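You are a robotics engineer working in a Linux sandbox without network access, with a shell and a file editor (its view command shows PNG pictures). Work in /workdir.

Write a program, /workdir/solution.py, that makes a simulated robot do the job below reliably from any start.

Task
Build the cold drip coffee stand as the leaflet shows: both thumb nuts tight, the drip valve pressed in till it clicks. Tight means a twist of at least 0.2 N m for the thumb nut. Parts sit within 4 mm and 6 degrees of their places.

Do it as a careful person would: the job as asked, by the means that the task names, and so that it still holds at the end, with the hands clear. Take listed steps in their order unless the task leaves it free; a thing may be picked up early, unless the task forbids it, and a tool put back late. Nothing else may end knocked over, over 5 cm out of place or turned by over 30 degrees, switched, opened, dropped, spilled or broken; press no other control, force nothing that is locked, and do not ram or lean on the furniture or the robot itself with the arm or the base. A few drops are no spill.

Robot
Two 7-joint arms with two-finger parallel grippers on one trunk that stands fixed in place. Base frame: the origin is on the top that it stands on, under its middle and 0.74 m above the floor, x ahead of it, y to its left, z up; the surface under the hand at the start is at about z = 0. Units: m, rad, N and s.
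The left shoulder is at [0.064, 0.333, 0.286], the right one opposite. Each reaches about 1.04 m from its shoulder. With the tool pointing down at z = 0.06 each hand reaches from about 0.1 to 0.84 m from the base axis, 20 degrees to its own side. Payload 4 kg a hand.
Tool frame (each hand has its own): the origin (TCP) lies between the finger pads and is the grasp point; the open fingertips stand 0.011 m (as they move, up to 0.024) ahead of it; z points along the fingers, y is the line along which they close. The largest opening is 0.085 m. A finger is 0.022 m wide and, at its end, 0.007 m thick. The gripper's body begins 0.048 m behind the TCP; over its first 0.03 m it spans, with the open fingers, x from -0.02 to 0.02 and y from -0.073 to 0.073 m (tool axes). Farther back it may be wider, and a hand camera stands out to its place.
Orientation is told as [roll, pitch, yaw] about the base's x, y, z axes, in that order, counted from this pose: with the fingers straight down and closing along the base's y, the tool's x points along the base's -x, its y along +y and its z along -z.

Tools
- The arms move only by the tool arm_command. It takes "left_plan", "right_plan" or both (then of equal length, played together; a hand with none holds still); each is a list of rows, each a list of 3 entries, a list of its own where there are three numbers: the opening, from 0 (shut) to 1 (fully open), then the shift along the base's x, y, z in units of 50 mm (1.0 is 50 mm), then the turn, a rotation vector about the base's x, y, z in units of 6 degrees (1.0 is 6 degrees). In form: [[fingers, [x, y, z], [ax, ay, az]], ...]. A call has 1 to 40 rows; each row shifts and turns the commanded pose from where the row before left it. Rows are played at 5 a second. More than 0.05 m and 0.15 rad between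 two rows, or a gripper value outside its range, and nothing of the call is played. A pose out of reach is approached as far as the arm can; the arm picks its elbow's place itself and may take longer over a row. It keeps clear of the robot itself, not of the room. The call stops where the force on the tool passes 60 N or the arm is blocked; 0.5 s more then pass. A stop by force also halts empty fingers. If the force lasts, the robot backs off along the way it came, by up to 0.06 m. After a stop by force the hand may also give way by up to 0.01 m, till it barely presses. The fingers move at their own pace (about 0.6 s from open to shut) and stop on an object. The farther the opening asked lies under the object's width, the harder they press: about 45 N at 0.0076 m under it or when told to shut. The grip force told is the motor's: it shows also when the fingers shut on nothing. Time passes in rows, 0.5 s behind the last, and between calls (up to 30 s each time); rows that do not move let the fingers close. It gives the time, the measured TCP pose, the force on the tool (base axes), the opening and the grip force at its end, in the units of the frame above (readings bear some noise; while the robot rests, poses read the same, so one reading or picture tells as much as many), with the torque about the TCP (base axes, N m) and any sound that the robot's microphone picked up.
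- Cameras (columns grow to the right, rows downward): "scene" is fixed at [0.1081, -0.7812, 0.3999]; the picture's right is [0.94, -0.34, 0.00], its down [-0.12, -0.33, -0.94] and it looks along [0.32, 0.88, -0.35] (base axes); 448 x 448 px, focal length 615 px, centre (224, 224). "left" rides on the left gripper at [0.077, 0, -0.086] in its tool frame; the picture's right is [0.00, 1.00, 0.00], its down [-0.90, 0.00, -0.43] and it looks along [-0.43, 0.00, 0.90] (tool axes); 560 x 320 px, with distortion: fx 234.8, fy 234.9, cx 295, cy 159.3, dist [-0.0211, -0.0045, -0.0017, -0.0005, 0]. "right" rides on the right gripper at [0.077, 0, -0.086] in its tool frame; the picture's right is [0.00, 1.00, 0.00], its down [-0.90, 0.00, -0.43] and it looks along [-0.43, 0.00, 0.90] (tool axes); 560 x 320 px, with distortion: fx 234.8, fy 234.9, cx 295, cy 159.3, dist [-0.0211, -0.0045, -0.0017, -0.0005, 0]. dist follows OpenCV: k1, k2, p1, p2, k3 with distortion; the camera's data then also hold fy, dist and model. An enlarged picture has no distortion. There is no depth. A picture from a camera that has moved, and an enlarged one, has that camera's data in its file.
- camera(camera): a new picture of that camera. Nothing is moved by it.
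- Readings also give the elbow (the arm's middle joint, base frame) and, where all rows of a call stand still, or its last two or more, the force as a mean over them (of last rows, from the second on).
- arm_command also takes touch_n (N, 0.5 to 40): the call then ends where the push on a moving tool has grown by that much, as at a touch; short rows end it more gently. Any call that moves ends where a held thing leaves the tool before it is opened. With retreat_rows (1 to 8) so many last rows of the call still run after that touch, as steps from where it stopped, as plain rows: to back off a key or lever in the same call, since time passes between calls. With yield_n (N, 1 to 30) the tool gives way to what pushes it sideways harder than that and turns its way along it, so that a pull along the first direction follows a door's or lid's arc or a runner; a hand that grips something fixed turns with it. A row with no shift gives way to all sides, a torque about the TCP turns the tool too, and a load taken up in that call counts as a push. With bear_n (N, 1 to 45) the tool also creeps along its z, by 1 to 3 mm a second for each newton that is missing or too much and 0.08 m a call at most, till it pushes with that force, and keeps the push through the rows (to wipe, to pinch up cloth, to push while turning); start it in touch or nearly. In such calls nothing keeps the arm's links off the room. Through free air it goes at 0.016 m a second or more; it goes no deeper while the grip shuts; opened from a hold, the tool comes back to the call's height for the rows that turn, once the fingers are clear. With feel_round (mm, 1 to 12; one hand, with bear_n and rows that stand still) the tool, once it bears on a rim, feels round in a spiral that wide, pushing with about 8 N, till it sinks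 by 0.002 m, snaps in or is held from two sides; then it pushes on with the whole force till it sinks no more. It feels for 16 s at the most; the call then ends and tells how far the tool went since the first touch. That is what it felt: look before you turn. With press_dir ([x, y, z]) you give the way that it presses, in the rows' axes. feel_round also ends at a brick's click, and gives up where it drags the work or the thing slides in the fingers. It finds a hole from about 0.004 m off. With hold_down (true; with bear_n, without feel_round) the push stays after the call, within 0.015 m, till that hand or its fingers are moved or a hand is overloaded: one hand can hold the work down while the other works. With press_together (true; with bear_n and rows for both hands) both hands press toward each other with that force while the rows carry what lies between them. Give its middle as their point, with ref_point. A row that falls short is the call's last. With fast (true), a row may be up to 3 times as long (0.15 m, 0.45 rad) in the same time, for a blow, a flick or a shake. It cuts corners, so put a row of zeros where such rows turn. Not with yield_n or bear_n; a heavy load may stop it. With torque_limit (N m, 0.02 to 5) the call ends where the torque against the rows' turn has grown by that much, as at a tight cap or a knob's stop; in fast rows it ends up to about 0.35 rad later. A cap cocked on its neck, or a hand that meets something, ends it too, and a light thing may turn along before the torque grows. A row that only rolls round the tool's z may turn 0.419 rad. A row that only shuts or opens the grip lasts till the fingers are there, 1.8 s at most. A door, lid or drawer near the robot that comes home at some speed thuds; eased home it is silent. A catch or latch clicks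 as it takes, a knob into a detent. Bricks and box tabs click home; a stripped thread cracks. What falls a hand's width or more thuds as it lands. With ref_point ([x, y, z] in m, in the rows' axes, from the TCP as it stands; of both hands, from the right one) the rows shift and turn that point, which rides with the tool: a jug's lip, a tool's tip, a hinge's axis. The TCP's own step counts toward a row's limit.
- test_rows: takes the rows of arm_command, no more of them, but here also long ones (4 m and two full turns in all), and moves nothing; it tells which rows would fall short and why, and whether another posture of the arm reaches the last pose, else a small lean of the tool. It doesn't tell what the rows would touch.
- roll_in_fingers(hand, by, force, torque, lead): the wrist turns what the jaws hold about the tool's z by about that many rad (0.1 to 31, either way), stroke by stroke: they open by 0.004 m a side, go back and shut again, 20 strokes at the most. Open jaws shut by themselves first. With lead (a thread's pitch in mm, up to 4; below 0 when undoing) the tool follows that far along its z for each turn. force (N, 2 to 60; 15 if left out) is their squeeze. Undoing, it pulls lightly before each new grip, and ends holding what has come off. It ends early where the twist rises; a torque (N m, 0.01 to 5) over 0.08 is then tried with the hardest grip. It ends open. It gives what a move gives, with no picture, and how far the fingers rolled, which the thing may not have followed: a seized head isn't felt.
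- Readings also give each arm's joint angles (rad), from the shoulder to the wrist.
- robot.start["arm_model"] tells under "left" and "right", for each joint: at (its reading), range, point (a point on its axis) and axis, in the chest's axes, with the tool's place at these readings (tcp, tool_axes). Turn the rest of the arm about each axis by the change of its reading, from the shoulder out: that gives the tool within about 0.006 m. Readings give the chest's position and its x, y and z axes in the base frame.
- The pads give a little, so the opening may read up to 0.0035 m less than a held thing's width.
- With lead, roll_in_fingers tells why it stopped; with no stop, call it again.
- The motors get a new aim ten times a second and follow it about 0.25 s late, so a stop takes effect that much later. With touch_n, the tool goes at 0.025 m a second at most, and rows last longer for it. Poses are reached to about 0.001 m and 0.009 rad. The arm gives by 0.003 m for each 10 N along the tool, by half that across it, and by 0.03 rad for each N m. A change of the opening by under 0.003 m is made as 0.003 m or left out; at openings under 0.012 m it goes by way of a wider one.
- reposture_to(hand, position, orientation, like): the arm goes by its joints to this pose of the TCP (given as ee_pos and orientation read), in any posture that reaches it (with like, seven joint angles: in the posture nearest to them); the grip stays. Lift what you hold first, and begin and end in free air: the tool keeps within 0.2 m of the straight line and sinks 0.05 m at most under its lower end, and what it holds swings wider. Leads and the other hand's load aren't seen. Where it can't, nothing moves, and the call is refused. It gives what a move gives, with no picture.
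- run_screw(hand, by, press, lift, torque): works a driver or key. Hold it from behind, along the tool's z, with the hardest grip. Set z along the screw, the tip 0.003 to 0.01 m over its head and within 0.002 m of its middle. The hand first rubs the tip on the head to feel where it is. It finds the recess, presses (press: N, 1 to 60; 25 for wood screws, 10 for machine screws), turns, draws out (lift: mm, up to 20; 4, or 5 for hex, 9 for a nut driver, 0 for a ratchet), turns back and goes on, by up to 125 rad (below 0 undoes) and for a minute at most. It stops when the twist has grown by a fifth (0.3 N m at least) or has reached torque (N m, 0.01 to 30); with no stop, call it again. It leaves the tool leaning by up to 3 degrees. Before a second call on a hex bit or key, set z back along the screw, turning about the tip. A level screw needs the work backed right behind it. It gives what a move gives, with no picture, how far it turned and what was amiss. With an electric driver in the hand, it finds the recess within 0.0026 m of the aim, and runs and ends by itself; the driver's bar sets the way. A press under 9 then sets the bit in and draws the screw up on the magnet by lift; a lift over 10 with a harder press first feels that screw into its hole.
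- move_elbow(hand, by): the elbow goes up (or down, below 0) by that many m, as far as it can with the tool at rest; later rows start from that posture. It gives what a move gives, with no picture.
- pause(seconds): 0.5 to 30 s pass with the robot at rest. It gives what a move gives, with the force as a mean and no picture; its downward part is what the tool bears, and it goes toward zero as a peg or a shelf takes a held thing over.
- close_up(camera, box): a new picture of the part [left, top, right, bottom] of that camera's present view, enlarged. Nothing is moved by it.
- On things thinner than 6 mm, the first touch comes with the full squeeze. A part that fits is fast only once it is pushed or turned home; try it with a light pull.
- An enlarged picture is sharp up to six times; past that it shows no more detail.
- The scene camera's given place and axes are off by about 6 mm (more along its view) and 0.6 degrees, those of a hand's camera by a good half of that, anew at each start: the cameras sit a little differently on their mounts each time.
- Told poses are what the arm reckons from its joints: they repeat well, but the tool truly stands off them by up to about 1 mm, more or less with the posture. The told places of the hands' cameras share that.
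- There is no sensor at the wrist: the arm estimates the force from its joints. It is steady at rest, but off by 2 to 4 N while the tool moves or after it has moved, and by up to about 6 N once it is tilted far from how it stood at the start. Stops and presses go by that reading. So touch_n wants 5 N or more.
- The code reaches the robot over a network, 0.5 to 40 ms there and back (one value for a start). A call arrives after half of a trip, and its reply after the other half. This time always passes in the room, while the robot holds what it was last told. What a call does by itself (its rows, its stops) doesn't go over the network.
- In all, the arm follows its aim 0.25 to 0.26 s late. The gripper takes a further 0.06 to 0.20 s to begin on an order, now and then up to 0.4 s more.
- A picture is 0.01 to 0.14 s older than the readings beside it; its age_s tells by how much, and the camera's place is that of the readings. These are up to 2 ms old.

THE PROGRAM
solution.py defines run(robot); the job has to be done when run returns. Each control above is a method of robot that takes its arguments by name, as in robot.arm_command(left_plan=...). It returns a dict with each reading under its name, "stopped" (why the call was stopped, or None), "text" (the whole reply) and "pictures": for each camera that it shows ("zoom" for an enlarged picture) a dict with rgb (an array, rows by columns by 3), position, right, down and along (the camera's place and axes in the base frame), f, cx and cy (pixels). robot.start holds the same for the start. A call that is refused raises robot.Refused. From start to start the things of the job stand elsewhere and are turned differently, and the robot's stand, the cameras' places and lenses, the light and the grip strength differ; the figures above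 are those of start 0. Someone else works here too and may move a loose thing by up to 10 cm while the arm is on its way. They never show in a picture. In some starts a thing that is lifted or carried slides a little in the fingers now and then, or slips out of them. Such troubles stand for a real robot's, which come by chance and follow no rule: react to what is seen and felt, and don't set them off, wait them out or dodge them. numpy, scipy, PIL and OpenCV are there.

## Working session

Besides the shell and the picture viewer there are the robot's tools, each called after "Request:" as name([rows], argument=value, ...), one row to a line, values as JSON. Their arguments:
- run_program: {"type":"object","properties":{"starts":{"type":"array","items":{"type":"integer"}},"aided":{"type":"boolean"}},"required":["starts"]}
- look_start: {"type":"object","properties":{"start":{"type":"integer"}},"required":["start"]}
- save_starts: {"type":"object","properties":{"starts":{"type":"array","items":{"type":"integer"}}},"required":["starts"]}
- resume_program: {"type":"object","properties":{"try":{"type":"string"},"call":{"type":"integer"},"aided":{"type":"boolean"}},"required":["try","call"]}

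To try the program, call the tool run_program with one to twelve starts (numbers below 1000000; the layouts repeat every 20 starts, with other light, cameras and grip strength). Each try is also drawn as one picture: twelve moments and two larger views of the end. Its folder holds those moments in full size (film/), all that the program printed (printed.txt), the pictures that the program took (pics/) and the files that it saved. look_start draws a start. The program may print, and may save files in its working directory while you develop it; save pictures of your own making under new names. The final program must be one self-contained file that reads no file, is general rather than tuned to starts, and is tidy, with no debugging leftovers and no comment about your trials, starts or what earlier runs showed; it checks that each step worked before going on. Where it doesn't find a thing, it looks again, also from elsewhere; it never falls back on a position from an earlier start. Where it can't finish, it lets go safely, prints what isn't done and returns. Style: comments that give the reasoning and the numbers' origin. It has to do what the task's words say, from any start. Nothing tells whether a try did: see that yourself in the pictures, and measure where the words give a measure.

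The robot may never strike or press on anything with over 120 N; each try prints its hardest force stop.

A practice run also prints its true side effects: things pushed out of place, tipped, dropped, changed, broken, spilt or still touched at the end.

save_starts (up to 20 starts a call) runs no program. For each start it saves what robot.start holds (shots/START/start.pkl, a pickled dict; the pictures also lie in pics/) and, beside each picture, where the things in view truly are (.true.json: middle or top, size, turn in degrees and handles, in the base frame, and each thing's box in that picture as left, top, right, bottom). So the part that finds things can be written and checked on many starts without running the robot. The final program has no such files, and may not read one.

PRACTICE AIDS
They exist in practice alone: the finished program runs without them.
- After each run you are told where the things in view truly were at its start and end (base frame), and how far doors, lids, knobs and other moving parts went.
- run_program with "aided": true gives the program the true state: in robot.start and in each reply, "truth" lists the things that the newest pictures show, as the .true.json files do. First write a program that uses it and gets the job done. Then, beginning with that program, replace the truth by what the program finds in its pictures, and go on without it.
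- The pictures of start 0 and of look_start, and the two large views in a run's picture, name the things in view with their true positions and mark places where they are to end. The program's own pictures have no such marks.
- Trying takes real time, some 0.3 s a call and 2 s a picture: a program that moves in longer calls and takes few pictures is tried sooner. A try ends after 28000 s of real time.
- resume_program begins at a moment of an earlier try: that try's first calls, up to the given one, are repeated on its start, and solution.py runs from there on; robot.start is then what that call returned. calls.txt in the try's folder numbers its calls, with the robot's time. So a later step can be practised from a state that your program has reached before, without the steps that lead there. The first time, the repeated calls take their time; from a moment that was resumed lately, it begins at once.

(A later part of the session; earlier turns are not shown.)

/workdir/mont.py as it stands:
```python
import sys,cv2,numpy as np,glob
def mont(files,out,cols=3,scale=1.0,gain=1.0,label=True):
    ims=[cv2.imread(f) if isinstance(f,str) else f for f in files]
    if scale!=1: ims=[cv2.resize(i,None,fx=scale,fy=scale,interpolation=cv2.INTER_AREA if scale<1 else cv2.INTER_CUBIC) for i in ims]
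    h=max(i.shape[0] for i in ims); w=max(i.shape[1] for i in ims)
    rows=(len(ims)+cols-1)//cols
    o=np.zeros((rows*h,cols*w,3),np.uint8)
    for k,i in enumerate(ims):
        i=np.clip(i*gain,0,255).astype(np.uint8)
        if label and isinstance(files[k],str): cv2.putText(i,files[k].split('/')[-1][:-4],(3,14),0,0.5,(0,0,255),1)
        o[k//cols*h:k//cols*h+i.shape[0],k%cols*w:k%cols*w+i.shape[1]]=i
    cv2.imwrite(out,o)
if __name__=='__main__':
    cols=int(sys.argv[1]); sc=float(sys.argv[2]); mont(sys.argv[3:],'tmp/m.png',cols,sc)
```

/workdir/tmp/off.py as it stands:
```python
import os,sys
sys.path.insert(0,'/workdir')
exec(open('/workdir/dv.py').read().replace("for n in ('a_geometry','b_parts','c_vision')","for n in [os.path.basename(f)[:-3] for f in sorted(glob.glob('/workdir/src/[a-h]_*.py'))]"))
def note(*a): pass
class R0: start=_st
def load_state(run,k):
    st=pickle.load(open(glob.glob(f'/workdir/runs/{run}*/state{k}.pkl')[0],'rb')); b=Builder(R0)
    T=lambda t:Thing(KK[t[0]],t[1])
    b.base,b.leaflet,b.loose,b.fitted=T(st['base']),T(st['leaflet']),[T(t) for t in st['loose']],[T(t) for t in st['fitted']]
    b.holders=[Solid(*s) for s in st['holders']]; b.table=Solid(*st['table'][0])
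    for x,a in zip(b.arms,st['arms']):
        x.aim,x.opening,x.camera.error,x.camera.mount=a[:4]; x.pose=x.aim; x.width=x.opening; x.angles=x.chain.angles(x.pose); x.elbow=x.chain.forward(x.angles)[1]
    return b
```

```bash
cd /workdir; cat src/h_job.py src/dev.py
```

```text
# ----------------------------------------------------------------------------
# Picking up and setting down
# ----------------------------------------------------------------------------

TOUCH = 7.0         # N: well over the 2 to 4 N by which the force reading wanders
CREEP = 0.0075      # m/s: a stop comes 0.25 s late, that is 2 mm or 6 N at this speed
# The hand is not quite where it is told, nor quite so turned.
ARM_ERROR = np.diag([0.8 * MM, 0.8 * MM, 0.4 * MM, 0.1 * DEG, 0.1 * DEG, 0.3 * DEG])


def level(moved, pivot):
    """What of a motion lies in the table's plane."""
    return motion(np.r_[(apply(moved, pivot) - pivot)[:2], 0, 0, 0, yaw_of(moved)], pivot)


def seen(kind, found):
    """Whether a fit bears the thing out. The edges of glass are about half as clear as others."""
    return found.support > (0.3 if kind.clear else 0.45)


class Handler(Planner):
    def locate(self, arm, things, usual, utmost, view=None, pivot=None):
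        """How the things stand off their believed pose in a close picture."""
        view = view or arm.camera.look(np.vstack([t.skin() for t in things]), 12 * MM)
        screens = solids_of(t for t in self.things() if t not in things)
        found = track([view], things, screens, usual, utmost, things[0].pose[:3, 3] if pivot is None else pivot)
        note("locate", things[0].kind.name, found, view, things, screens, arm, pivot)
        return found

    @staticmethod
    def lower(arm, by, speed=0.025):
        """Goes straight down; tells whether something was touched on the way."""
        before = arm.aim
        reply = arm.line(shifted(arm.aim, -UP * by), speed=speed, touch_n=TOUCH, still=1)
        if reply["stopped"]:
            arm.aim = shifted(before, UP * (arm.pose[2, 3] - before[2, 3]))
        note("lower", by / MM, bool(reply["stopped"]), (arm.pose[:3, 3] - before[:3, 3]) / MM, arm.force)
        return bool(reply["stopped"])

    def descend(self, arm, height, speed=0.025):
        """Lowers the tool to this height, or until it bears. Tells if it does.

        The force is only estimated, so a touch counts when a second try gets no further.
        """
        for _ in range(4):
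            before = arm.pose[2, 3]
            if not self.lower(arm, before - height, speed):
                return False
            if before - arm.pose[2, 3] < 1.2 * MM:
                break
            speed = CREEP
        return True

    def sink(self, arm, height, speed=0.025):
        """As descend, for the held part's underside."""
        return self.descend(arm, height + arm.pose[2, 3] - arm.load.pose[2, 3], speed)

    @staticmethod
    def lift(arm, height):
        reply = arm.line(shifted(arm.aim, UP * max(0, height - arm.aim[2, 3])), speed=0.1, still=1)
        if reply["stopped"]:
            raise Trouble(f"the {arm.name} arm was stopped as it rose: {reply['stopped']}")

    def in_hand(self, arm, view=None):
        """Corrects the held part's pose by a close picture: it may slide and swing between the pads."""
        part, none = arm.load, np.zeros(3)
        x, y, z = arm.pose[:3, :3].T
        ways = np.array([np.r_[x * MM, none], np.r_[z * MM, none], np.r_[none, y * 0.7 * DEG]])
        across = np.r_[0.4 * MM * y, none]
        for reach in (9, 20):
            found = self.locate(arm, [part], np.vstack([0.6 * ways, across]), np.vstack([reach * ways, across]),
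                                view, arm.pose[:3, 3] + 0.012 * z)
            if seen(part.kind, found):
                part.pose = found.moved @ part.pose
                arm.hold = arm.hold.slid_to(inverse(part.pose) @ arm.pose)
                return
            view = None
        arm.load = None
        raise Slip(f"the {part.kind.name} does not sit in the fingers as it should")

    def sight(self, arm, part, usual, utmost):
        """Corrects a standing part's pose, and tells by how much. More than 5 mm calls for a new plan."""
        turn = (not part.kind.round) * DEG / MM
        found = self.locate(arm, [part], on_table(usual, usual * turn * 0.7), on_table(utmost, utmost * turn * 0.4))
        if not seen(part.kind, found) or np.linalg.norm((found.moved @ part.pose - part.pose)[:3, 3]) > 5 * MM:
            raise Trouble(f"the {part.kind.name} is not where it was")
        part.pose = found.moved @ part.pose
        return found.moved

    def pick(self, move):
        arm, hold, part = move.arm, move.hold, move.part
        self.travel(arm, move.pick.above, hold.opening)
        arm.line(self.sight(arm, part, 1.5 * MM, 10 * MM) @ move.pick.above)
        if self.descend(arm, move.pick.pose[2, 3]):
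            raise Trouble(f"the fingers met something on their way to the {part.kind.name}")
        self.sight(arm, part, 0.7 * MM, 5 * MM)
        arm.grip(0.0)
        note("grip", arm.width / MM, arm.force)
        if abs(arm.width - hold.width) > 4 * MM:
            arm.grip(hold.opening)
            raise Trouble(f"the fingers did not shut on the {part.kind.name}")
        # The pads have drawn it to their middle, and square to them.
        y = arm.pose[:3, 1]
        part.pose = shifted(part.pose, y * (y @ (arm.pose[:3, 3] - part.pose[:3, 3])))
        if not part.kind.round:
            turn = (np.arctan2(y[1], y[0]) - yaw_of(part.pose)) % np.pi - np.pi / 2
            part.pose = part.pose @ frame(rot=rot_z(turn))
        arm.load, arm.hold = part, hold
        self.lift(arm, move.pick.above[2, 3])
        self.in_hand(arm)

    @staticmethod
    def bringing(arm, goal, height):
        """The tool's pose at which the held part stands upright over the goal, its underside this high."""
        part = arm.load
        yaw = yaw_of(part.pose)
        if not part.kind.round:
            yaw += (yaw_of(goal) - yaw + np.pi / 2) % np.pi - np.pi / 2
        return standing(*goal[:2, 3], height, yaw) @ inverse(part.pose) @ arm.pose

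    def let_go(self, move, goal):
        """Opens the hand, and looks whether the part stays at the goal."""
        arm, part = move.arm, move.part
        arm.load = None
        arm.line(shifted(arm.aim, UP * (arm.pose[2, 3] - arm.aim[2, 3])))       # takes the push off
        arm.grip(move.hold.release)
        part.pose = standing(*goal[:3, 3], yaw_of(part.pose if part.kind.round else goal))
        found = self.locate(arm, [part], np.eye(6)[:3] * 0.7 * MM, np.eye(6)[:3] * 5 * MM)
        off = (found.moved @ part.pose - part.pose)[:3, 3]
        if not seen(part.kind, found) or np.linalg.norm(off) > 4 * MM:
            raise Trouble(f"the {part.kind.name} does not stay where it was put")
        part.pose = shifted(part.pose, off * [1, 1, 0])

    def set_down(self, move):
        arm, goal = move.arm, move.goal
        self.travel(arm, move.put.above)
        self.in_hand(arm)
        arm.line(self.bringing(arm, goal, arm.load.pose[2, 3]))
        if not self.sink(arm, 4 * MM):
            self.sink(arm, -5 * MM, CREEP)
        self.in_hand(arm)
        if abs(arm.load.pose[2, 3]) > 3 * MM:
            raise Trouble(f"the {move.part.kind.name} does not come to stand on the table")
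        self.let_go(move, goal)
        self.lift(arm, move.put.above[2, 3])

    def withdraw(self, move):
        """After a trouble: takes the hand straight up, out of what it is at."""
        arm = move.arm
        stance = min(move.pick, move.put, key=lambda s: np.linalg.norm((s.pose - arm.pose)[:2, 3]))
        if not arm.load and arm.opening == 0:
            arm.grip(0.0)
            if arm.width > 3 * MM:
                stance = self.shed(move)
            arm.grip(move.hold.opening if stance is move.pick else move.hold.release)
        self.lift(arm, stance.above[2, 3])

    def shed(self, move):
        """Sets down a part that has slipped and still hangs in the fingers, who knows how."""
        arm, part, stance = move.arm, move.part, move.pick
        if np.linalg.norm((stance.pose - arm.pose)[:2, 3]) > 0.02:
            # It hangs lower than it was held, by its own height at the most.
            arm.load, arm.hold = part, Hold(move.hold.grip, move.hold.opening, arm.width, move.hold.opening, False)
            part.pose = arm.pose @ inverse(arm.hold.grip)
            aside = self.plan_aside(part)
            if not aside:
                raise Trouble(f"there is no room to set the {part.kind.name} down")
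            part.pose = shifted(part.pose, -UP * part.kind.height / 2)
            self.lift(arm, arm.aim[2, 3] + part.kind.height / 2)
            self.travel(arm, shifted(aside.put.above, UP * part.kind.height / 2))
            arm.load, stance = None, aside.put
        self.descend(arm, stance.pose[2, 3])
        return stance


# ----------------------------------------------------------------------------
# Building the stand
# ----------------------------------------------------------------------------

PITCH = 1.25        # mm: the rods are M8
# Where a part is tried, in mm from where the pictures have its place. It has 1 to 2 mm of play.
TRIES = [(0, 0), (0, 0), (1.2, 0), (-1.2, 0), (0, 1.2), (0, -1.2)]


class Builder(Handler):
    def step_aside(self, arm, points):
        """Moves a little, if need be, so that the held part does not hide these points from the camera."""
        outline = Outline(arm.width, apply(inverse(arm.pose), arm.load.skin()))
        side = arm.pose[:3, 1]
        ahead = np.cross(side, UP)
        points = np.vstack([points + UP * 2 * MM, points + 5 * MM * ahead])
        options = []
        for x, y, z in itertools.product((0, 0.03, 0.06), (0, 0.055, -0.055), (0, 0.03)):
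            shift = x * ahead + y * side + z * UP
            T = shifted(arm.aim, shift)
            if arm.slack(T) > 0.03 and arm.gap(T, outline, self.solids(arm.load)) > 12 * MM:
                hiding = Thing(arm.load.kind, shifted(arm.load.pose, shift)).solids()
                shown = arm.camera.foresee(T).shows(points, hiding).mean()
                options.append((shown - 2 * np.linalg.norm(shift), tuple(shift)))
        shift = np.array(max(options, default=(0, (0, 0, 0)))[1])
        if shift.any():
            arm.line(shifted(arm.aim, shift), still=1)

    def find_stand(self, arm, step):
        """Checks that the stand is where it was, and corrects its pose by what shows of it."""
        tips = apply(self.base.pose, [(x * MM, 0, z * MM) for x in RODS for z in (LOWER, ROD_TOP)])
        points = np.vstack([tips, apply(self.goal(step), step.rims)])
        view, middle = arm.camera.look(points, 15 * MM), points.mean(0)
        found = self.locate(arm, self.stand(), ARM_ERROR, on_table(10 * MM, 3 * DEG), view, middle)
        if not seen(BASE, found):
            raise Trouble("the stand is not where it was")
        for thing in self.stand():
            thing.pose = level(found.moved, middle) @ thing.pose

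    def find_mouth(self, arm, step, with_load=False):
        """Looks closely at where the part is to go in, and corrects that by it."""
        rims, host = apply(self.goal(step), step.rims), self.host(step)
        points = [rims + UP * 5 * MM, rims - UP * 22 * MM] + [arm.load.skin()] * with_load
        view, middle = arm.camera.look(np.vstack(points), 12 * MM), rims.mean(0)
        if with_load:
            self.in_hand(arm, view)
        found = self.locate(arm, [host], ARM_ERROR, on_table(4 * MM, (step.kind is SHELF) * DEG), view, middle)
        if seen(host.kind, found) and found.points >= 25:
            for thing in self.stand() if host is self.base else [host]:
                thing.pose = level(found.moved, middle) @ thing.pose

    def insert(self, arm, step):
        """Brings the held part down through the mouth. Where it bears too early, it is raised and tried again."""
        part = arm.load
        for offset in TRIES:
            self.find_mouth(arm, step, with_load=True)
            goal = shifted(self.goal(step), np.r_[offset, 0] * MM)
            arm.line(self.bringing(arm, goal, step.mouth + 4 * MM), speed=0.03, still=1)
            note("shot", arm.camera.look(apply(self.goal(step), step.rims), 20 * MM), arm, self)
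            inside = step.mouth - 6 * MM
            deep = inside > step.bears + 10 * MM
            if not (deep and (self.sink(arm, inside, CREEP) or self.sink(arm, step.bears + 4 * MM))):
                self.sink(arm, step.bears - 6 * MM, CREEP)
            if abs(part.pose[2, 3] - step.bears) > 1.5 * MM:
                self.in_hand(arm)       # it may have slid in the fingers
            note("seat", (part.pose[2, 3] - step.bears) / MM, (part.pose[:2, 3] - goal[:2, 3]) / MM)
            if abs(part.pose[2, 3] - step.bears) < 2.5 * MM:
                return
            note("RETRY", part.kind.name, (part.pose[2, 3] - step.bears) / MM)
            self.lift(arm, arm.pose[2, 3] + step.mouth + 15 * MM - part.pose[2, 3])
        raise Trouble(f"the {part.kind.name} does not go into its place")

    def put(self, move, step):
        arm, part = move.arm, move.part
        self.travel(arm, move.put.above)
        self.find_stand(arm, step)
        height = max(part.pose[2, 3], self.top() + 0.02)
        if step.kind is not JUG:        # the recess is too far down to be seen better from aside
            self.step_aside(arm, apply(self.goal(step), step.rims))
            self.find_mouth(arm, step)
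        self.in_hand(arm)
        arm.line(self.bringing(arm, self.goal(step), height), still=1)
        if height > step.mouth + 40 * MM and self.sink(arm, step.mouth + 20 * MM):
            raise Trouble(f"the {part.kind.name} met something on its way down")
        try:
            self.insert(arm, step)
        except Slip:
            # Once through the mouth it falls into its place, as the next picture has to show.
            if part.pose[2, 3] > step.mouth:
                raise
            note("SLIPPED IN", part.kind.name)
        goal = self.goal(step)
        if step.kind is VALVE and arm.load:
            self.press(arm)
        else:
            goal[2, 3] = step.bears
        self.let_go(move, goal)
        self.loose.remove(part)
        self.fitted.append(part)

    def press(self, arm):
        """Pushes the valve down till it clicks. The arm gives 3 mm for 10 N: 14 mm are the 45 N of the grip."""
        start = arm.aim
        for depth in np.arange(2, 15, 2) * MM:
            if self.clicked(arm):
                break
            arm.line(shifted(start, -UP * depth), speed=CREEP, still=1)
            note("press", depth / MM, (arm.pose[:3, 3] - start[:3, 3]) / MM, arm.force, arm.sounds)

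    @staticmethod
    def clicked(arm):
        return any(word in sound for sound in arm.sounds for word in ("snap", "click"))

    def at_part(self, move):
        """Takes the open hand to its hold on the part as that now stands, with the heading that it has."""
        arm, part = move.arm, move.part
        spin = yaw_of(arm.pose @ inverse(move.hold.grip)) - yaw_of(part.pose)
        arm.line(move.hold.tool(part.pose, spin), move.hold.release, speed=0.02, still=1)

    def click_home(self, move):
        """Sees to it that the valve has clicked, with a new grip if need be."""
        arm = move.arm
        for _ in range(2):
            if not self.clicked(arm):
                self.at_part(move)
                arm.grip(0.0)
                self.press(arm)
                self.let_go(move, move.part.pose)
        if not self.clicked(arm):
            raise Trouble("the drip valve does not click")

    def tighten(self, move, step):
        """Runs the nut down its rod, and tightens it."""
        arm, nut = move.arm, move.part
        along = np.array([[0, 0, 1.0, 0, 0, 0]])

        def roll(by, torque):
            # The light squeeze slips at about 0.2 N m, so the nut cannot be overrun; the torque
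            # is then reached slowly, with the hardest grip.
            reply = arm.read(self.robot.roll_in_fingers(hand=arm.name, by=by, force=15, torque=torque,
                                                        lead=PITCH * np.sign(by)))
            arm.aim, arm.opening = arm.pose, arm.width
            note("screw", by, torque, reply["stopped"], reply["fingers rolled"], reply["strokes"], arm.pose[:3, 3] / MM, arm.width / MM)
            return "torque" in str(reply["stopped"])

        for _ in range(8):
            self.at_part(move)
            tight = roll(min(16, 4 + 2 * np.pi * abs(nut.pose[2, 3] - step.place[2, 3]) / (PITCH * MM)), 0.3)
            found = self.locate(arm, [nut], np.vstack([on_table(0.3 * MM), along * 3 * MM]),
                                np.vstack([on_table(1 * MM), along * 7 * MM]))
            if not seen(NUT, found):
                raise Trouble("the thumb nut is not seen on its rod")
            nut.pose = found.moved @ nut.pose
            note("nut", (nut.pose[2, 3] - step.place[2, 3]) / MM)
            if tight and nut.pose[2, 3] < step.place[2, 3] + 1.5 * MM:
                # The twist is read to about 0.1 N m, hence twice the 0.2 N m that count as tight.
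                roll(0.5, 0.4)
                return
            if tight:
                note("BINDS")
                roll(-6.5, 0.4)     # it binds above the shelf: back by a turn, and anew
        raise Trouble("the thumb nut does not come tight")

    def place(self, step):
        """Gets a part to its place, and returns the move that did it, with the open hand still at the part."""
        for _ in range(ATTEMPTS):
            move = self.next_move(step)
            note("STEP", move.part.kind.name, move.final, move.arm.name, np.round(np.arcsin(move.hold.grip[0, 2]) / DEG), move.merit)
            try:
                self.park(move.arm.other)
                move.arm.sounds.clear()
                if not move.arm.load:
                    self.pick(move)
                if move.final:
                    self.put(move, step)
                    return move
                self.set_down(move)
            except Trouble as trouble:
                print(f"Looking again, since {trouble}.")
                note("trouble", trouble)
                self.withdraw(move)
                self.review()
        raise Trouble(f"the {step.kind.name} is not in its place after {ATTEMPTS} attempts")

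    def do(self, step):
        move = self.place(step)
        try:
            if step.kind is NUT:
                self.tighten(move, step)
            if step.kind is VALVE:
                self.click_home(move)
        finally:
            self.lift(move.arm, move.put.above[2, 3])

    def leave(self):
        """Sets down what is still held, and takes both hands out of the way."""
        for arm in self.arms:
            with contextlib.suppress(Trouble):
                move = arm.load and self.plan_aside(arm.load)
                if move:
                    self.park(arm.other)
                    self.set_down(move)
        for arm in self.arms:
            with contextlib.suppress(Trouble):
                self.park(arm)


ATTEMPTS = 10

# ---- development only
import pickle, time, traceback, sys, os, glob
np.set_printoptions(precision=2, suppress=True, linewidth=200)
LOG=[]; TL=[]; TRUTH={}; _n=[0]; CALLS=[0]
KINDS={k.name:k for k in (BASE,LEAFLET,*KIT)}
def _draw(view,things,screens,name):
    k=2
    im=cv2.resize(np.clip(view.rgb[...,::-1],0,255).astype(np.uint8),None,fx=k,fy=k,interpolation=cv2.INTER_CUBIC)
    m=Match(view,things,screens,0.6*MM)
    for p,c in zip(view.project(m.points),m.clear):
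        cv2.circle(im,tuple(np.round(((p+0.5)*k-0.5)*16).astype(int)),20,(0,int(255*min(1,c*1.5)),int(255*(1-c))),-1,cv2.LINE_AA,4)
    cv2.imwrite(name,im,[cv2.IMWRITE_JPEG_QUALITY,88])
def _ps(ss): return [(s.pose,s.half,s.radius,s.bore) for s in ss]
def _pack(v): return dict(rgb=v.rgb.astype(np.uint8),f=v.f,cx=v.centre[0],cy=v.centre[1],pose=v.pose,robot=_ps(v.robot))
_f=[]
def say(*a):
    if not _f: _f.append(open('notes.txt','w'))
    print(*a,file=_f[0],flush=True)
def both(*a): say(*a); print(*a)
def note(tag,*a):
    if tag in ('locate','in_hand'):
        name,f,view,things,screens=a[:5]; _n[0]+=1
        P=things[0].pose if len(a)<7 or a[6] is None else frame(a[6]); Q=f.moved@P; d=(Q[:3,3]-P[:3,3])/MM; w=turn_between(P,Q)/DEG
        tool=None
        if len(a)>5:
            tool=a[5].pose; h=np.arctan2(tool[1,1],tool[0,1])-np.pi/2; R=rot_z(h); d=d@R; w=w@R
        say(f'  #{_n[0]} {"held" if len(a)>5 and a[5].load is things[0] else tag} {name}{"+"*(len(things)>1)}: sup {f.support:.2f} n {f.points} shift {d} turn {w}')
        _draw(view,[Thing(t.kind,f.moved@t.pose) for t in things],screens,f'v{_n[0]:03d}_{tag}.jpg')
        LOG.append(dict(n=_n[0],tag=tag,view=_pack(view),things=[(t.kind.name,t.pose.copy()) for t in things],screens=_ps(screens),moved=f.moved,tool=tool,truth=dict(TRUTH)))
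    elif tag=='shot':
        _n[0]+=1; view,arm,b=a; th=b.stand()+[arm.load]*bool(arm.load)
        _draw(view,th,[],f'v{_n[0]:03d}_shot.jpg')
        LOG.append(dict(n=_n[0],tag=tag,view=_pack(view),things=[(t.kind.name,t.pose.copy()) for t in th],tool=arm.pose,truth=dict(TRUTH)))
    elif tag=='short' and 'changed by as much' in str(a[1]): pass
    elif tag=='STATE':
        b,k=a; T=lambda t:(t.kind.name,t.pose)
        pickle.dump(dict(base=T(b.base),leaflet=T(b.leaflet),loose=[T(t) for t in b.loose],fitted=[T(t) for t in b.fitted],holders=_ps(b.holders),table=_ps([b.table]),
            arms=[(x.aim,x.opening,x.camera.error,x.camera.mount,x.camera.picture) for x in b.arms],calls=CALLS[0]),open(f'state{k}.pkl','wb'))
        say(f'== state {k} at call {CALLS[0]}')
    else: (both if tag[:4].isupper() and tag!='STEP' else say)((f'[{CALLS[0]}] ' if tag in ('STEP','trouble') else '  ')+tag,*[f'{x:.2f}' if isinstance(x,(float,np.floating)) else x for x in a])
class Counting:
    def __init__(s,r): s.r=r; s.Refused=r.Refused; s.start=r.start
    def __getattr__(s,n):
        def f(**k):
            CALLS[0]+=1; x=getattr(s.r,n)(**k)
            for key in x:
                if 'sound' in key or 'heard' in key or 'microphone' in key: say('   SOUND',key,x[key])
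            if x.get('truth'): TRUTH['last']=x['truth']; TL.append((CALLS[0],x.get('clock'),x['truth']))
            for ln in x['text'].split('\n'):
                if not ln.startswith(('left_','right_','chest ','clock','stops so far','hardest press','left joints','right joints','picture','truth')) and n!='close_up' and 'changed by as much' not in ln and ln.strip(): say('   TEXT',n,ln[:300])
            return x
        return f
def run(robot):
    robot=Counting(robot); first=0
    cfg=eval(open('/workdir/tmp/resume.txt').read() or 'None')
    if robot.start['clock']>0:
        folder,first=cfg
        st=pickle.load(open(f'/workdir/runs/{folder}/state{first}.pkl','rb')); CALLS[0]=st['calls']
        robot.start=dict(robot.start); robot.start['pictures']={h:a[4] for h,a in zip(HANDS,st['arms'])}
    b=Builder(robot)
    try:
        if robot.start['clock']>0:
            T=lambda t:Thing(KINDS[t[0]],t[1])
            b.base,b.leaflet,b.loose,b.fitted=T(st['base']),T(st['leaflet']),[T(t) for t in st['loose']],[T(t) for t in st['fitted']]
            b.holders=[Solid(*s) for s in st['holders']]; b.table=Solid(*st['table'][0])
            for x,a in zip(b.arms,st['arms']): x.aim,x.opening,x.camera.error,x.camera.mount=a[:4]
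        else:
            b.survey()
            say('cal',[(a.camera.error[:3,3]/MM,turn_between(np.eye(4),a.camera.error)/MM) for a in b.arms],b.base.pose[:2,3]/MM,yaw_of(b.base.pose)/DEG)
        for k in range(first,len(STEPS)):
            note('STATE',b,k)
            b.do(STEPS[k]); print(k,end=' ')
    except Exception as e:
        say(traceback.format_exc()); print('ENDED',repr(e))
    try: b.leave()
    except Exception as e: say(traceback.format_exc()); print('LEAVE',repr(e))
    pickle.dump(LOG,open('log.pkl','wb')); pickle.dump(TL,open('truths.pkl','wb'))
```

```bash
cd /workdir; pkill -f t_plan.py; grep -c '!!' tmp/p1.txt tmp/p2.txt; ls runs | tail -14; for s in 41 42 44 51 43; do echo == $s; grep -n -A14 "STEP drip" runs/030_start$s/notes.txt | head -0; grep -E "press|SOUND" runs/030_start$s/notes.txt | cut -c1-150 | tail -24; done
```

```text
tmp/p1.txt:0
tmp/p2.txt:0
028_start0
029_start0
030_start40
030_start41
030_start42
030_start43
030_start44
030_start45
030_start46
030_start47
030_start48
030_start49
030_start50
030_start51
== 41
  press 2.00 [ 0.35  0.95 -0.1 ] [-0.7  1.4  4.1] []
  press 4.00 [ 0.25  1.05 -0.2 ] [-1.1  0.9  7.5] []
  press 6.00 [0.35 1.15 0.  ] [-1.5  0.4 10.8] []
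  press 8.00 [ 0.15  1.25 -0.1 ] [-1.6 -0.3 13.9] []
  press 10.00 [ 0.25  1.15 -0.2 ] [-2.5 -0.1 16.9] []
  press 12.00 [ 0.05  1.05 -0.3 ] [-0.8  1.1 18.5] []
  press 14.00 [-0.05  1.15 -0.4 ] [-1.2  0.8 21.3] []
  press 2.00 [-0.16  1.04 -0.31] [-0.7 -0.1  2.6] []
  press 4.00 [-0.16  1.14 -0.31] [-0.7 -0.6  5.8] []
  press 6.00 [-0.06  0.84 -0.41] [0.  0.1 8.7] []
  press 8.00 [ 0.24  1.04 -0.51] [ 0.2 -0.4 12.2] []
  press 10.00 [ 0.94  1.44 -0.51] [-0.2 -0.8 15.5] []
  press 12.00 [ 0.94  1.44 -0.51] [-0.4 -1.  17.1] []
  press 14.00 [ 0.94  1.44 -0.61] [-0.5 -1.5 20.2] []
  press 2.00 [ 0.4   0.74 -0.51] [0.1 0.4 2.3] []
  press 4.00 [ 0.3   0.74 -0.51] [0.1 0.1 4. ] []
  press 6.00 [ 0.3   0.84 -0.61] [-0.1 -0.5  7.4] []
  press 8.00 [ 0.3   0.94 -0.61] [-0.1 -1.1 10.6] []
  press 10.00 [ 0.3   1.04 -0.61] [-0.4 -1.8 13.8] []
  press 12.00 [ 0.2   1.04 -0.61] [-0.5 -2.2 17.1] []
  press 14.00 [ 0.2   1.04 -0.71] [-0.7 -2.8 20.3] []
== 42
  press 2.00 [ 0.67 -0.14 -0.1 ] [-0.6 -0.6  2.9] []
  press 4.00 [ 0.77  0.06 -0.2 ] [-0.5 -1.   6.4] []
  press 6.00 [ 0.77  0.16 -0.2 ] [-0.2 -1.5  9.7] []
  press 8.00 [ 0.77 -0.04 -0.3 ] [-0.4 -1.3 12.9] []
  press 10.00 [ 0.57  0.46 -0.5 ] [ 0.  -1.4 15.8] []
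  press 12.00 [ 0.67  0.56 -0.6 ] [-0.7 -1.9 17.7] []
  press 14.00 [ 0.87  0.66 -1.  ] [-1.7 -2.6 20.6] []
  press 2.00 [-0.37 -0.54 -0.61] [-0.1 -1.1  2.9] []
  press 4.00 [-0.27 -0.34 -0.71] [-0.5 -1.4  6.4] []
  press 6.00 [ 0.33  0.16 -0.61] [-1.  -1.9  9.8] []
  press 8.00 [ 0.73  0.26 -0.71] [-1.7 -1.9 12.5] []
  press 10.00 [ 1.13  0.46 -0.81] [-1.6 -2.2 13.6] []
  press 12.00 [ 1.33  0.86 -0.91] [-0.9 -1.2 15.9] []
  press 14.00 [ 1.33  1.06 -1.21] [-1.3 -1.8 19.6] []
  press 2.00 [ 0.06 -0.19 -0.31] [ 0.6 -1.4  4.1] []
  press 4.00 [ 0.16  0.01 -0.31] [ 0.3 -1.9  7.5] []
  press 6.00 [ 0.86 -0.19 -0.61] [ 1.  -0.9  9.5] []
  press 8.00 [ 0.86 -0.09 -0.61] [ 0.6 -1.3 12.1] []
  press 10.00 [ 1.06  0.61 -0.61] [-0.6 -2.2 15.6] []
  press 12.00 [ 1.36  1.11 -0.81] [ 0.4 -1.6 18.9] []
  press 14.00 [ 1.56  1.11 -0.81] [-0.8 -1.9 20.8] []
== 44
  press 2.00 [ 0.69  0.87 -0.1 ] [-1.6 -1.1  2.4] []
  press 4.00 [ 0.79  1.17 -0.2 ] [-1.9 -1.8  5.4] []
  press 6.00 [ 0.99  1.27 -0.2 ] [-1.9 -2.   8. ] []
  press 8.00 [ 0.89  1.17 -0.3 ] [-1.5 -1.4 11.1] []
  press 10.00 [ 0.99  1.17 -0.4 ] [-1.7 -1.8 14.1] []
  press 12.00 [ 1.19  1.17 -0.7 ] [-2.2 -2.7 16.4] []
  press 14.00 [ 1.29  1.17 -1.6 ] [-1.6 -3.1 18.4] []
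  press 2.00 [ 0.42  0.43 -0.31] [-0.2 -0.1  2.2] []
  press 4.00 [ 0.52  0.53 -0.41] [-0.1 -0.6  5.5] []
  press 6.00 [ 1.02  0.83 -0.51] [-1.1 -0.8  9.1] []
  press 8.00 [ 1.42  1.13 -0.61] [ 0.4 -1.3 12.5] []
  press 10.00 [ 1.42  1.23 -0.61] [ 0.6 -0.8 13.9] []
  press 12.00 [ 1.32  1.13 -0.71] [ 0.4 -1.5 17.1] []
  press 14.00 [ 1.32  1.13 -0.71] [ 0.2 -2.  20.2] []
  press 2.00 [ 0.32  1.34 -0.61] [-0.5 -0.8  2. ] []
  press 4.00 [ 0.62  1.44 -0.61] [-0.8 -1.1  6.3] []
  press 6.00 [ 0.62  1.34 -0.71] [ 0.9 -0.3  9.6] []
  press 8.00 [ 0.72  1.44 -0.71] [ 0.2 -0.4 12.3] []
  press 10.00 [ 0.72  1.44 -0.71] [ 0.6  0.3 13.6] []
  press 12.00 [ 0.62  1.44 -0.81] [ 0.6 -0.2 16.8] []
  press 14.00 [ 0.62  1.44 -0.81] [-0.1 -0.9 19.9] []
== 51
  press 2.00 [-0.51  0.46  0.  ] [-0.6  0.8  4. ] []
  press 4.00 [-0.51  0.56 -0.1 ] [-0.7  0.4  6.8] []
  press 6.00 [-0.41  0.96 -0.2 ] [-1.   0.4  9.4] []
  press 8.00 [-0.21  1.16 -0.3 ] [-0.3 -0.1 11.7] []
  press 10.00 [-0.31  0.86 -0.3 ] [ 0.4  0.6 12.4] []
  press 12.00 [-0.31  1.06 -0.5 ] [ 0.6  1.4 16.6] []
  press 14.00 [-0.31  1.06 -0.5 ] [ 0.6  1.3 18. ] []
  press 2.00 [-0.26  0.37 -0.21] [0.2 1.1 3.1] []
  press 4.00 [-0.26  0.47 -0.31] [0.  0.8 6.2] []
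  press 6.00 [-0.16  0.57 -0.41] [0.1 0.5 8.8] []
  press 8.00 [-0.16  1.07 -0.31] [ 0.2  0.3 11.5] []
  press 10.00 [-0.06  1.37 -0.41] [ 0.2  0.2 14.8] []
  press 12.00 [-0.46  1.27 -0.51] [ 1.1  0.2 16. ] []
  press 14.00 [ 0.24  1.47 -0.81] [ 0.9  0.5 19. ] []
  press 2.00 [-0.12  0.28 -0.61] [-1.   1.5  2.7] []
  press 4.00 [-0.22  0.28 -0.61] [-1.   1.1  5.7] []
  press 6.00 [ 0.38  0.88 -0.61] [0.7 1.9 8.3] []
  press 8.00 [-0.02  0.88 -0.71] [ 1.1  0.8 10. ] []
  press 10.00 [ 0.28  0.98 -0.81] [ 1.5  1.4 12.5] []
  press 12.00 [ 0.08  1.18 -0.81] [ 1.4  1.1 15.4] []
  press 14.00 [ 0.08  1.28 -0.91] [ 1.5  1.1 18.4] []
== 43
  press 2.00 [ 0.47 -0.04 -0.1 ] [-1.8  1.9  5. ] []
  press 4.00 [ 0.57  0.06 -0.2 ] [-2.1  1.4  8.8] []
  press 6.00 [ 0.57  0.76 -0.3 ] [-2.4  1.7 13.4] []
  press 8.00 [ 0.47  0.46 -0.4 ] [-1.6  0.9 15. ] []
  press 10.00 [ 0.67  1.06 -0.5 ] [-2.7  1.1 19.1] []
  press 12.00 [ 0.67  1.16 -0.6 ] [-3.1  1.  20.8] []
   SOUND heard snap
  press 14.00 [ 0.17  0.86 -1.8 ] [-2.4  1.1 24.2] ['snap']
```

```bash
cd /workdir; cat tmp/off.py; cat tmp/tr.py; cat runs/030_start43/printed.txt | head -40
```

```text
import os,sys
sys.path.insert(0,'/workdir')
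exec(open('/workdir/dv.py').read().replace("for n in ('a_geometry','b_parts','c_vision')","for n in [os.path.basename(f)[:-3] for f in sorted(glob.glob('/workdir/src/[a-h]_*.py'))]"))
def note(*a): pass
class R0: start=_st
def load_state(run,k):
    st=pickle.load(open(glob.glob(f'/workdir/runs/{run}*/state{k}.pkl')[0],'rb')); b=Builder(R0)
    T=lambda t:Thing(KK[t[0]],t[1])
    b.base,b.leaflet,b.loose,b.fitted=T(st['base']),T(st['leaflet']),[T(t) for t in st['loose']],[T(t) for t in st['fitted']]
    b.holders=[Solid(*s) for s in st['holders']]; b.table=Solid(*st['table'][0])
    for x,a in zip(b.arms,st['arms']):
        x.aim,x.opening,x.camera.error,x.camera.mount=a[:4]; x.pose=x.aim; x.width=x.opening; x.angles=x.chain.angles(x.pose); x.elbow=x.chain.forward(x.angles)[1]
    return b
import pickle,sys,glob,numpy as np
np.set_printoptions(precision=1,suppress=True)
L=pickle.load(open(glob.glob(f'/workdir/runs/{sys.argv[1]}*/log.pkl')[0],'rb'))
N={'jug':'coffee jug','base':'stand base','shelf':'stand shelf','filter':'steel filter'}
for l in L:
    if l['n']<int(sys.argv[2]) or (len(sys.argv)>3 and l['n']>int(sys.argv[3])): continue
    n,P=l['things'][-1 if l['tag']=='shot' else 0]; Q=l.get('moved',np.eye(4))@P
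    t=[x for x in l['truth']['last'] or [] if x['name']==N.get(n,n)]
    t=min(t,key=lambda x:np.linalg.norm(np.array(x['centre'])-P[:3,3])) if t else None
    print(l['n'],l['tag'],n,P[:3,3]*1e3,Q[:3,3]*1e3,t and (t['centre'][:2],t['foot_top_z'][0],t['tilt']))
0 1 2 3 4 5 6 7 8 9 10 11 12 13 14 
```

```bash
cd /workdir; grep -n "STEP\|trouble\|RETRY" runs/030_start40/notes.txt | head -30; awk '/STEP/{c++} c>=1' runs/030_start40/notes.txt | cut -c1-170 | head -90
```

```text
70:[56] STEP long sleeve True left 45.00 1.00
92:[84] STEP long sleeve True left 45.00 1.00
110:  RETRY long sleeve 209.35
118:  RETRY long sleeve 208.37
126:  RETRY long sleeve 212.21
134:  RETRY long sleeve 203.90
142:  RETRY long sleeve 209.83
151:  RETRY long sleeve 208.00
152:[146] trouble the long sleeve does not go into its place
162:[158] STEP long sleeve True left 7.00 1.00
177:  RETRY long sleeve 208.33
185:  RETRY long sleeve 206.67
193:  RETRY long sleeve 207.56
200:  RETRY long sleeve 242.71
208:  RETRY long sleeve 206.45
218:  RETRY long sleeve 206.72
219:[214] trouble the long sleeve does not go into its place
227:[225] STEP long sleeve True left 8.00 1.00
242:  RETRY long sleeve 213.75
250:  RETRY long sleeve 212.44
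258:  RETRY long sleeve 212.75
267:  RETRY long sleeve 207.65
275:  RETRY long sleeve 210.23
282:  RETRY long sleeve 242.74
283:[280] trouble the long sleeve does not go into its place
291:[291] STEP long sleeve True left 8.00 1.00
306:  RETRY long sleeve 210.69
316:  RETRY long sleeve 210.53
324:  RETRY long sleeve 210.17
331:  RETRY long sleeve 243.12
[56] STEP long sleeve True left 45.00 1.00
  posture left [ 0.18  0.87  0.84  1.57 -1.3   1.61 -0.71] [ 0.74 -0.95] [  93.33 -106.9   -43.65]
   TEXT move_elbow left hand out of reach, approached as far as the arm can: row 1
     now [ 0.41  0.77  0.41  1.56 -1.09  1.35 -0.81] [ 40.23 -49.8   -8.45] [-0.03  0.31 -0.32]
  #1 locate long sleeve: sup 0.88 n 107 shift [0.98 1.41 0.  ] turn [0. 0. 0.]
  lower 48.33 False [  0.06  -0.05 -48.72] [1.5 2.  2.8]
  #2 locate long sleeve: sup 0.89 n 112 shift [-0.55 -0.55  0.  ] turn [0. 0. 0.]
  grip 18.50 [1.4 2.  3.3]
  #3 held long sleeve: sup 0.90 n 78 shift [-0.08 -0.23  0.28] turn [0.   0.17 0.  ]
  posture left [-0.01 -0.01  0.09  1.86 -0.56  1.84 -0.81] [-0.01 -0.82] [-0.86  5.35  0.65]
  #4 locate base: sup 0.83 n 72 shift [0.8  0.29 0.2 ] turn [0.03 0.01 0.16]
  #5 locate base: sup 0.86 n 77 shift [0.15 0.01 0.16] turn [0.05 0.02 0.03]
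  #6 held long sleeve: sup 0.87 n 79 shift [ 0.05 -0.23  0.02] turn [-0.    0.04  0.  ]
  #7 held long sleeve: sup 0.86 n 79 shift [0.01 0.02 0.06] turn [0.   0.08 0.  ]
  #8 locate base: sup 0.75 n 90 shift [-0.03 -0.11  0.02] turn [0.01 0.05 0.18]
  lower 10.12 False [-0.31 -0.23 -9.89] [1.4 0.5 1.4]
  lower 232.12 False [  -0.11    0.07 -230.37] [1.  0.6 2.5]
  lower 11.52 True [ 0.29  0.27 -3.34] [1.6 0.3 4. ]
  lower 6.42 True [0.29 0.37 0.  ] [1.6 0.6 4. ]
  seat 0.41 [0.04 0.56]
  #10 locate long sleeve: sup 0.90 n 111 shift [-0.46  0.21  0.42] turn [0. 0. 0.]
== state 1 at call 84
[84] STEP long sleeve True left 45.00 1.00
  posture left [-0.21  0.73 -0.13  1.59  0.95  1.2   0.89] [0.72 0.93] [ 9.62 28.09 -1.89]
  #11 locate long sleeve: sup 0.92 n 94 shift [ 2.41 -0.75  0.  ] turn [0. 0. 0.]
  lower 48.13 False [ -0.02   0.08 -48.12] [0.3 0.4 2.6]
  #12 locate long sleeve: sup 0.94 n 77 shift [-0.92 -0.32  0.  ] turn [0. 0. 0.]
  grip 18.50 [0.3 0.2 2.5]
  #13 held long sleeve: sup 0.95 n 73 shift [-0.03 -0.17  0.26] turn [-0.    0.15  0.  ]
  posture left [-0.44  0.08 -0.14  1.77 -0.62  1.76 -0.94] [ 0.08 -0.93] [ 5.4   8.02 -0.17]
  #14 locate base+: sup 0.81 n 56 shift [-0.2  -0.72  0.09] turn [-0.    0.   -0.02]
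  #15 locate base: sup 0.85 n 48 shift [0.25 0.22 0.13] turn [ 0.01 -0.   -0.  ]
  #16 held long sleeve: sup 0.85 n 81 shift [ 0.13 -0.27 -0.15] turn [ 0.    0.02 -0.  ]
  #17 held long sleeve: sup 0.86 n 77 shift [ 6.15  0.04 -0.34] turn [0.   3.78 0.02]
  #18 locate base: sup 0.73 n 48 shift [ 0.1  -0.57  0.04] turn [-0. -0. -0.]
  lower 9.74 False [-0.38  0.16 -9.43] [0.7 0.5 3.3]
  lower 232.54 True [ -1.18  -0.34 -26.39] [-0.7 -0.1 -0.5]
  lower 205.84 True [-1.08 -0.44 -0.5 ] [-0.5  0.2  2.4]
  #20 held long sleeve: sup 0.83 n 76 shift [-0.2   0.02  0.07] turn [0.   0.18 0.  ]
  seat 209.35 [ 0.01 -0.02]
  RETRY long sleeve 209.35
  #21 held long sleeve: sup 0.85 n 77 shift [ 0.12 -0.02 -0.05] turn [-0.   -0.07 -0.  ]
  #22 locate base: sup 0.73 n 54 shift [-0.12  0.24  0.12] turn [0.   0.01 0.  ]
  lower 10.75 False [ 0.06 -0.21 -9.8 ] [ 1.9 -0.4  2.2]
  lower 232.17 True [ -0.94  -0.31 -25.96] [-0.3 -1.8  1.2]
  lower 205.27 True [-1.04 -0.31 -0.8 ] [-0.1 -2.1  0.4]
  #24 held long sleeve: sup 0.83 n 77 shift [-0.12 -0.08 -0.02] turn [0.   0.12 0.  ]
  seat 208.37 [0.12 0.04]
  RETRY long sleeve 208.37
  #25 held long sleeve: sup 0.85 n 77 shift [0.05 0.08 0.09] turn [0.   0.01 0.  ]
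  #26 locate base: sup 0.76 n 54 shift [0.01 0.4  0.14] turn [0.   0.01 0.  ]
  lower 10.81 False [ -0.43  -0.22 -10.82] [-1.2  1.7  1.7]
  lower 231.13 True [ -1.23   0.08 -22.61] [-2.3 -1.5 -0.6]
  lower 208.53 True [-1.23 -0.32 -0.3 ] [-2.1 -0.7  2.6]
  #28 held long sleeve: sup 0.83 n 77 shift [-0.05 -0.04 -0.05] turn [-0.    0.08  0.  ]
  seat 212.21 [-1.04  0.02]
  RETRY long sleeve 212.21
  #29 held long sleeve: sup 0.82 n 76 shift [ 0.19  0.19 -0.21] turn [-0.  -0.1 -0. ]
  #30 locate base: sup 0.77 n 54 shift [-0.37  0.71  0.02] turn [-0.  0.  0.]
  lower 10.43 False [  0.36   0.07 -10.28] [ 0.6 -0.5  2.1]
  lower 231.73 True [ -1.04  -0.33 -31.65] [-2.4 -1.1 -1.2]
  lower 199.93 True [-1.14 -0.33 -0.2 ] [-2.  -1.2  1.5]
  #32 held long sleeve: sup 0.84 n 77 shift [-0.37 -0.21  0.27] turn [0.   0.28 0.  ]
  seat 203.90 [0.25 0.24]
  RETRY long sleeve 203.90
  #33 held long sleeve: sup 0.85 n 76 shift [-0.02  0.15 -0.06] turn [0.   0.07 0.  ]
  #34 locate base: sup 0.77 n 54 shift [-0.01 -0.21  0.07] turn [-0.  0.  0.]
  lower 10.38 False [ -0.08   0.38 -10.42] [ 1.  -0.2  3. ]
  lower 231.58 True [ -0.98  -0.72 -25.34] [ 0.5 -0.8  0.3]
  lower 206.28 True [-0.98 -0.72 -0.4 ] [ 0.  -0.1  3.5]
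  #36 held long sleeve: sup 0.84 n 76 shift [-0.03 -0.04 -0.  ] turn [0.   0.05 0.  ]
  seat 209.83 [-0.35 -0.85]
  RETRY long sleeve 209.83
  #37 held long sleeve: sup 0.84 n 76 shift [-0.05  0.05  0.05] turn [0.   0.07 0.  ]
  #38 locate base: sup 0.70 n 54 shift [0.06 0.08 0.05] turn [-0.  0.  0.]
  lower 10.29 False [ 0.21  0.29 -9.56] [1.2 0.4 1.6]
  lower 232.39 True [ -0.29   0.29 -25.56] [0.  2.1 1.4]
  lower 206.09 True [-0.29  0.39 -1.3 ] [-0.5  1.3  2.3]
  lower 204.79 True [-0.39  0.39 -0.8 ] [-0.5  1.7  3.4]
  #40 held long sleeve: sup 0.84 n 77 shift [-0.06 -0.12  0.01] turn [0.   0.08 0.  ]
  seat 208.00 [0.03 1.02]
  RETRY long sleeve 208.00
[146] trouble the long sleeve does not go into its place
  posture left [ 0.41  0.28  0.5   1.26 -0.13  1.64 -0.69] [ 0.27 -0.82] [ 24.34 -23.81  -1.74]
   TEXT move_elbow left hand out of reach, approached as far as the arm can: row 1
     now [ 0.41  0.28  0.5   1.26 -0.13  1.64 -0.69] [ 24.34 -23.81  -1.74] [ 0.2 -0.3 -0. ]
  posture right [-0.17 -0.27 -0.26  1.85 -0.19  1.5   1.16] [-0.25  1.04] [-17.69 -40.76  -1.12]
   TEXT move_elbow right hand out of reach, approached as far as the arm can: row 1
     now [-0.17 -0.27 -0.26  1.85 -0.19  1.5   1.16] [-17.69 -40.76  -1.12] [-0.1 -0.5 -0.5]
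  posture right [-0.04  0.22 -0.16  1.39 -0.1   1.51  1.37] [0.22 1.41] [ 1.86  6.18 -0.66]
```

```bash
cd /workdir; python3 tmp/tr.py 030_start40 11 42; python3 mont.py 2 0.6 runs/030_start40/v016* runs/030_start40/v017* runs/030_start40/v019* runs/030_start40/v020*
```

```text
11 locate long sleeve [585.2 402.4  10. ] [586.3 404.7  10. ] ([0.586, 0.403], 0.01, 0)
12 locate long sleeve [586.3 404.7  10. ] [586.5 403.7  10. ] ([0.586, 0.403], 0.01, 0)
13 locate long sleeve [585.5 403.5  58.5] [585.7 403.2  58.8] ([0.586, 0.403], 0.058, 0)
14 locate base [175.3 120.1   0. ] [175.2 120.9   0.1] ([0.176, 0.121], 0.0, 0)
15 locate base [175.2 120.9   0. ] [175.1 120.5   0.1] ([0.176, 0.121], 0.0, 0)
16 locate long sleeve [133.3  65.7 289.2] [133.1  65.9 289. ] ([0.134, 0.065], 0.289, 0)
17 locate long sleeve [132.   64.2 288.8] [132.6  64.4 288.9] ([0.133, 0.064], 0.288, 0)
18 locate base [175.1 120.6   0. ] [174.7 121.1   0. ] ([0.176, 0.121], 0.0, 0)
19 shot long sleeve [132.1  66.  267.7] [132.1  66.  267.7] ([0.136, 0.067], 0.267, 4)
20 locate long sleeve [131.5  65.5 231.3] [132.   65.7 231.3] ([0.135, 0.067], 0.23, 3)
21 locate long sleeve [132.1  65.5 279.6] [131.8  65.4 279.5] ([0.136, 0.067], 0.279, 4)
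22 locate base [174.8 121.1   0. ] [175.  120.9   0.1] ([0.176, 0.121], 0.0, 0)
23 shot long sleeve [132.1  65.3 268.7] [132.1  65.3 268.7] ([0.136, 0.067], 0.268, 4)
24 locate long sleeve [132.   65.3 230.4] [132.3  65.5 230.4] ([0.135, 0.066], 0.23, 3)
25 locate long sleeve [132.5  65.7 280.1] [132.5  65.6 280.2] ([0.136, 0.067], 0.279, 4)
26 locate base [175.  120.9   0. ] [175.1 120.5   0.1] ([0.176, 0.121], 0.0, 0)
27 shot long sleeve [134.1  65.6 268.8] [134.1  65.6 268.8] ([0.138, 0.067], 0.268, 4)
28 locate long sleeve [132.3  65.  234.3] [132.5  65.1 234.2] ([0.136, 0.066], 0.233, 4)
29 locate long sleeve [133.5  65.1 279.1] [133.2  64.8 278.9] ([0.137, 0.066], 0.278, 4)
30 locate base [175.1 120.5   0. ] [175.7 120.    0. ] ([0.176, 0.12], 0.0, 0)
31 shot long sleeve [131.5  64.6 268.4] [131.5  64.6 268.4] ([0.136, 0.066], 0.268, 4)
32 locate long sleeve [131.2  64.3 225.6] [132.   64.8 225.9] ([0.135, 0.066], 0.225, 3)
33 locate long sleeve [132.9  64.7 278.9] [133.1  64.6 278.9] ([0.136, 0.066], 0.278, 3)
34 locate base [175.7 120.    0. ] [175.7 120.2   0.1] ([0.176, 0.12], 0.0, 0)
35 shot long sleeve [133.1  66.  268.4] [133.1  66.  268.4] ([0.137, 0.067], 0.267, 4)
36 locate long sleeve [132.4  65.1 231.8] [132.5  65.1 231.8] ([0.136, 0.066], 0.231, 3)
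37 locate long sleeve [132.5  66.1 279.6] [132.6  66.1 279.6] ([0.136, 0.067], 0.278, 3)
38 locate base [175.7 120.2   0. ] [175.6 120.1   0.1] ([0.176, 0.12], 0.0, 0)
39 shot long sleeve [133.   63.7 268.3] [133.   63.7 268.3] ([0.136, 0.065], 0.267, 3)
40 locate long sleeve [132.7  64.3 230. ] [132.9  64.5 230. ] ([0.136, 0.065], 0.229, 3)
41 locate base [177.9 120.    0. ] [175.5 119.4   0. ] ([0.176, 0.12], 0.0, 0)
42 locate base [175.5 119.4   0. ] [175.3 119.2   0.1] ([0.176, 0.12], 0.0, 0)
```

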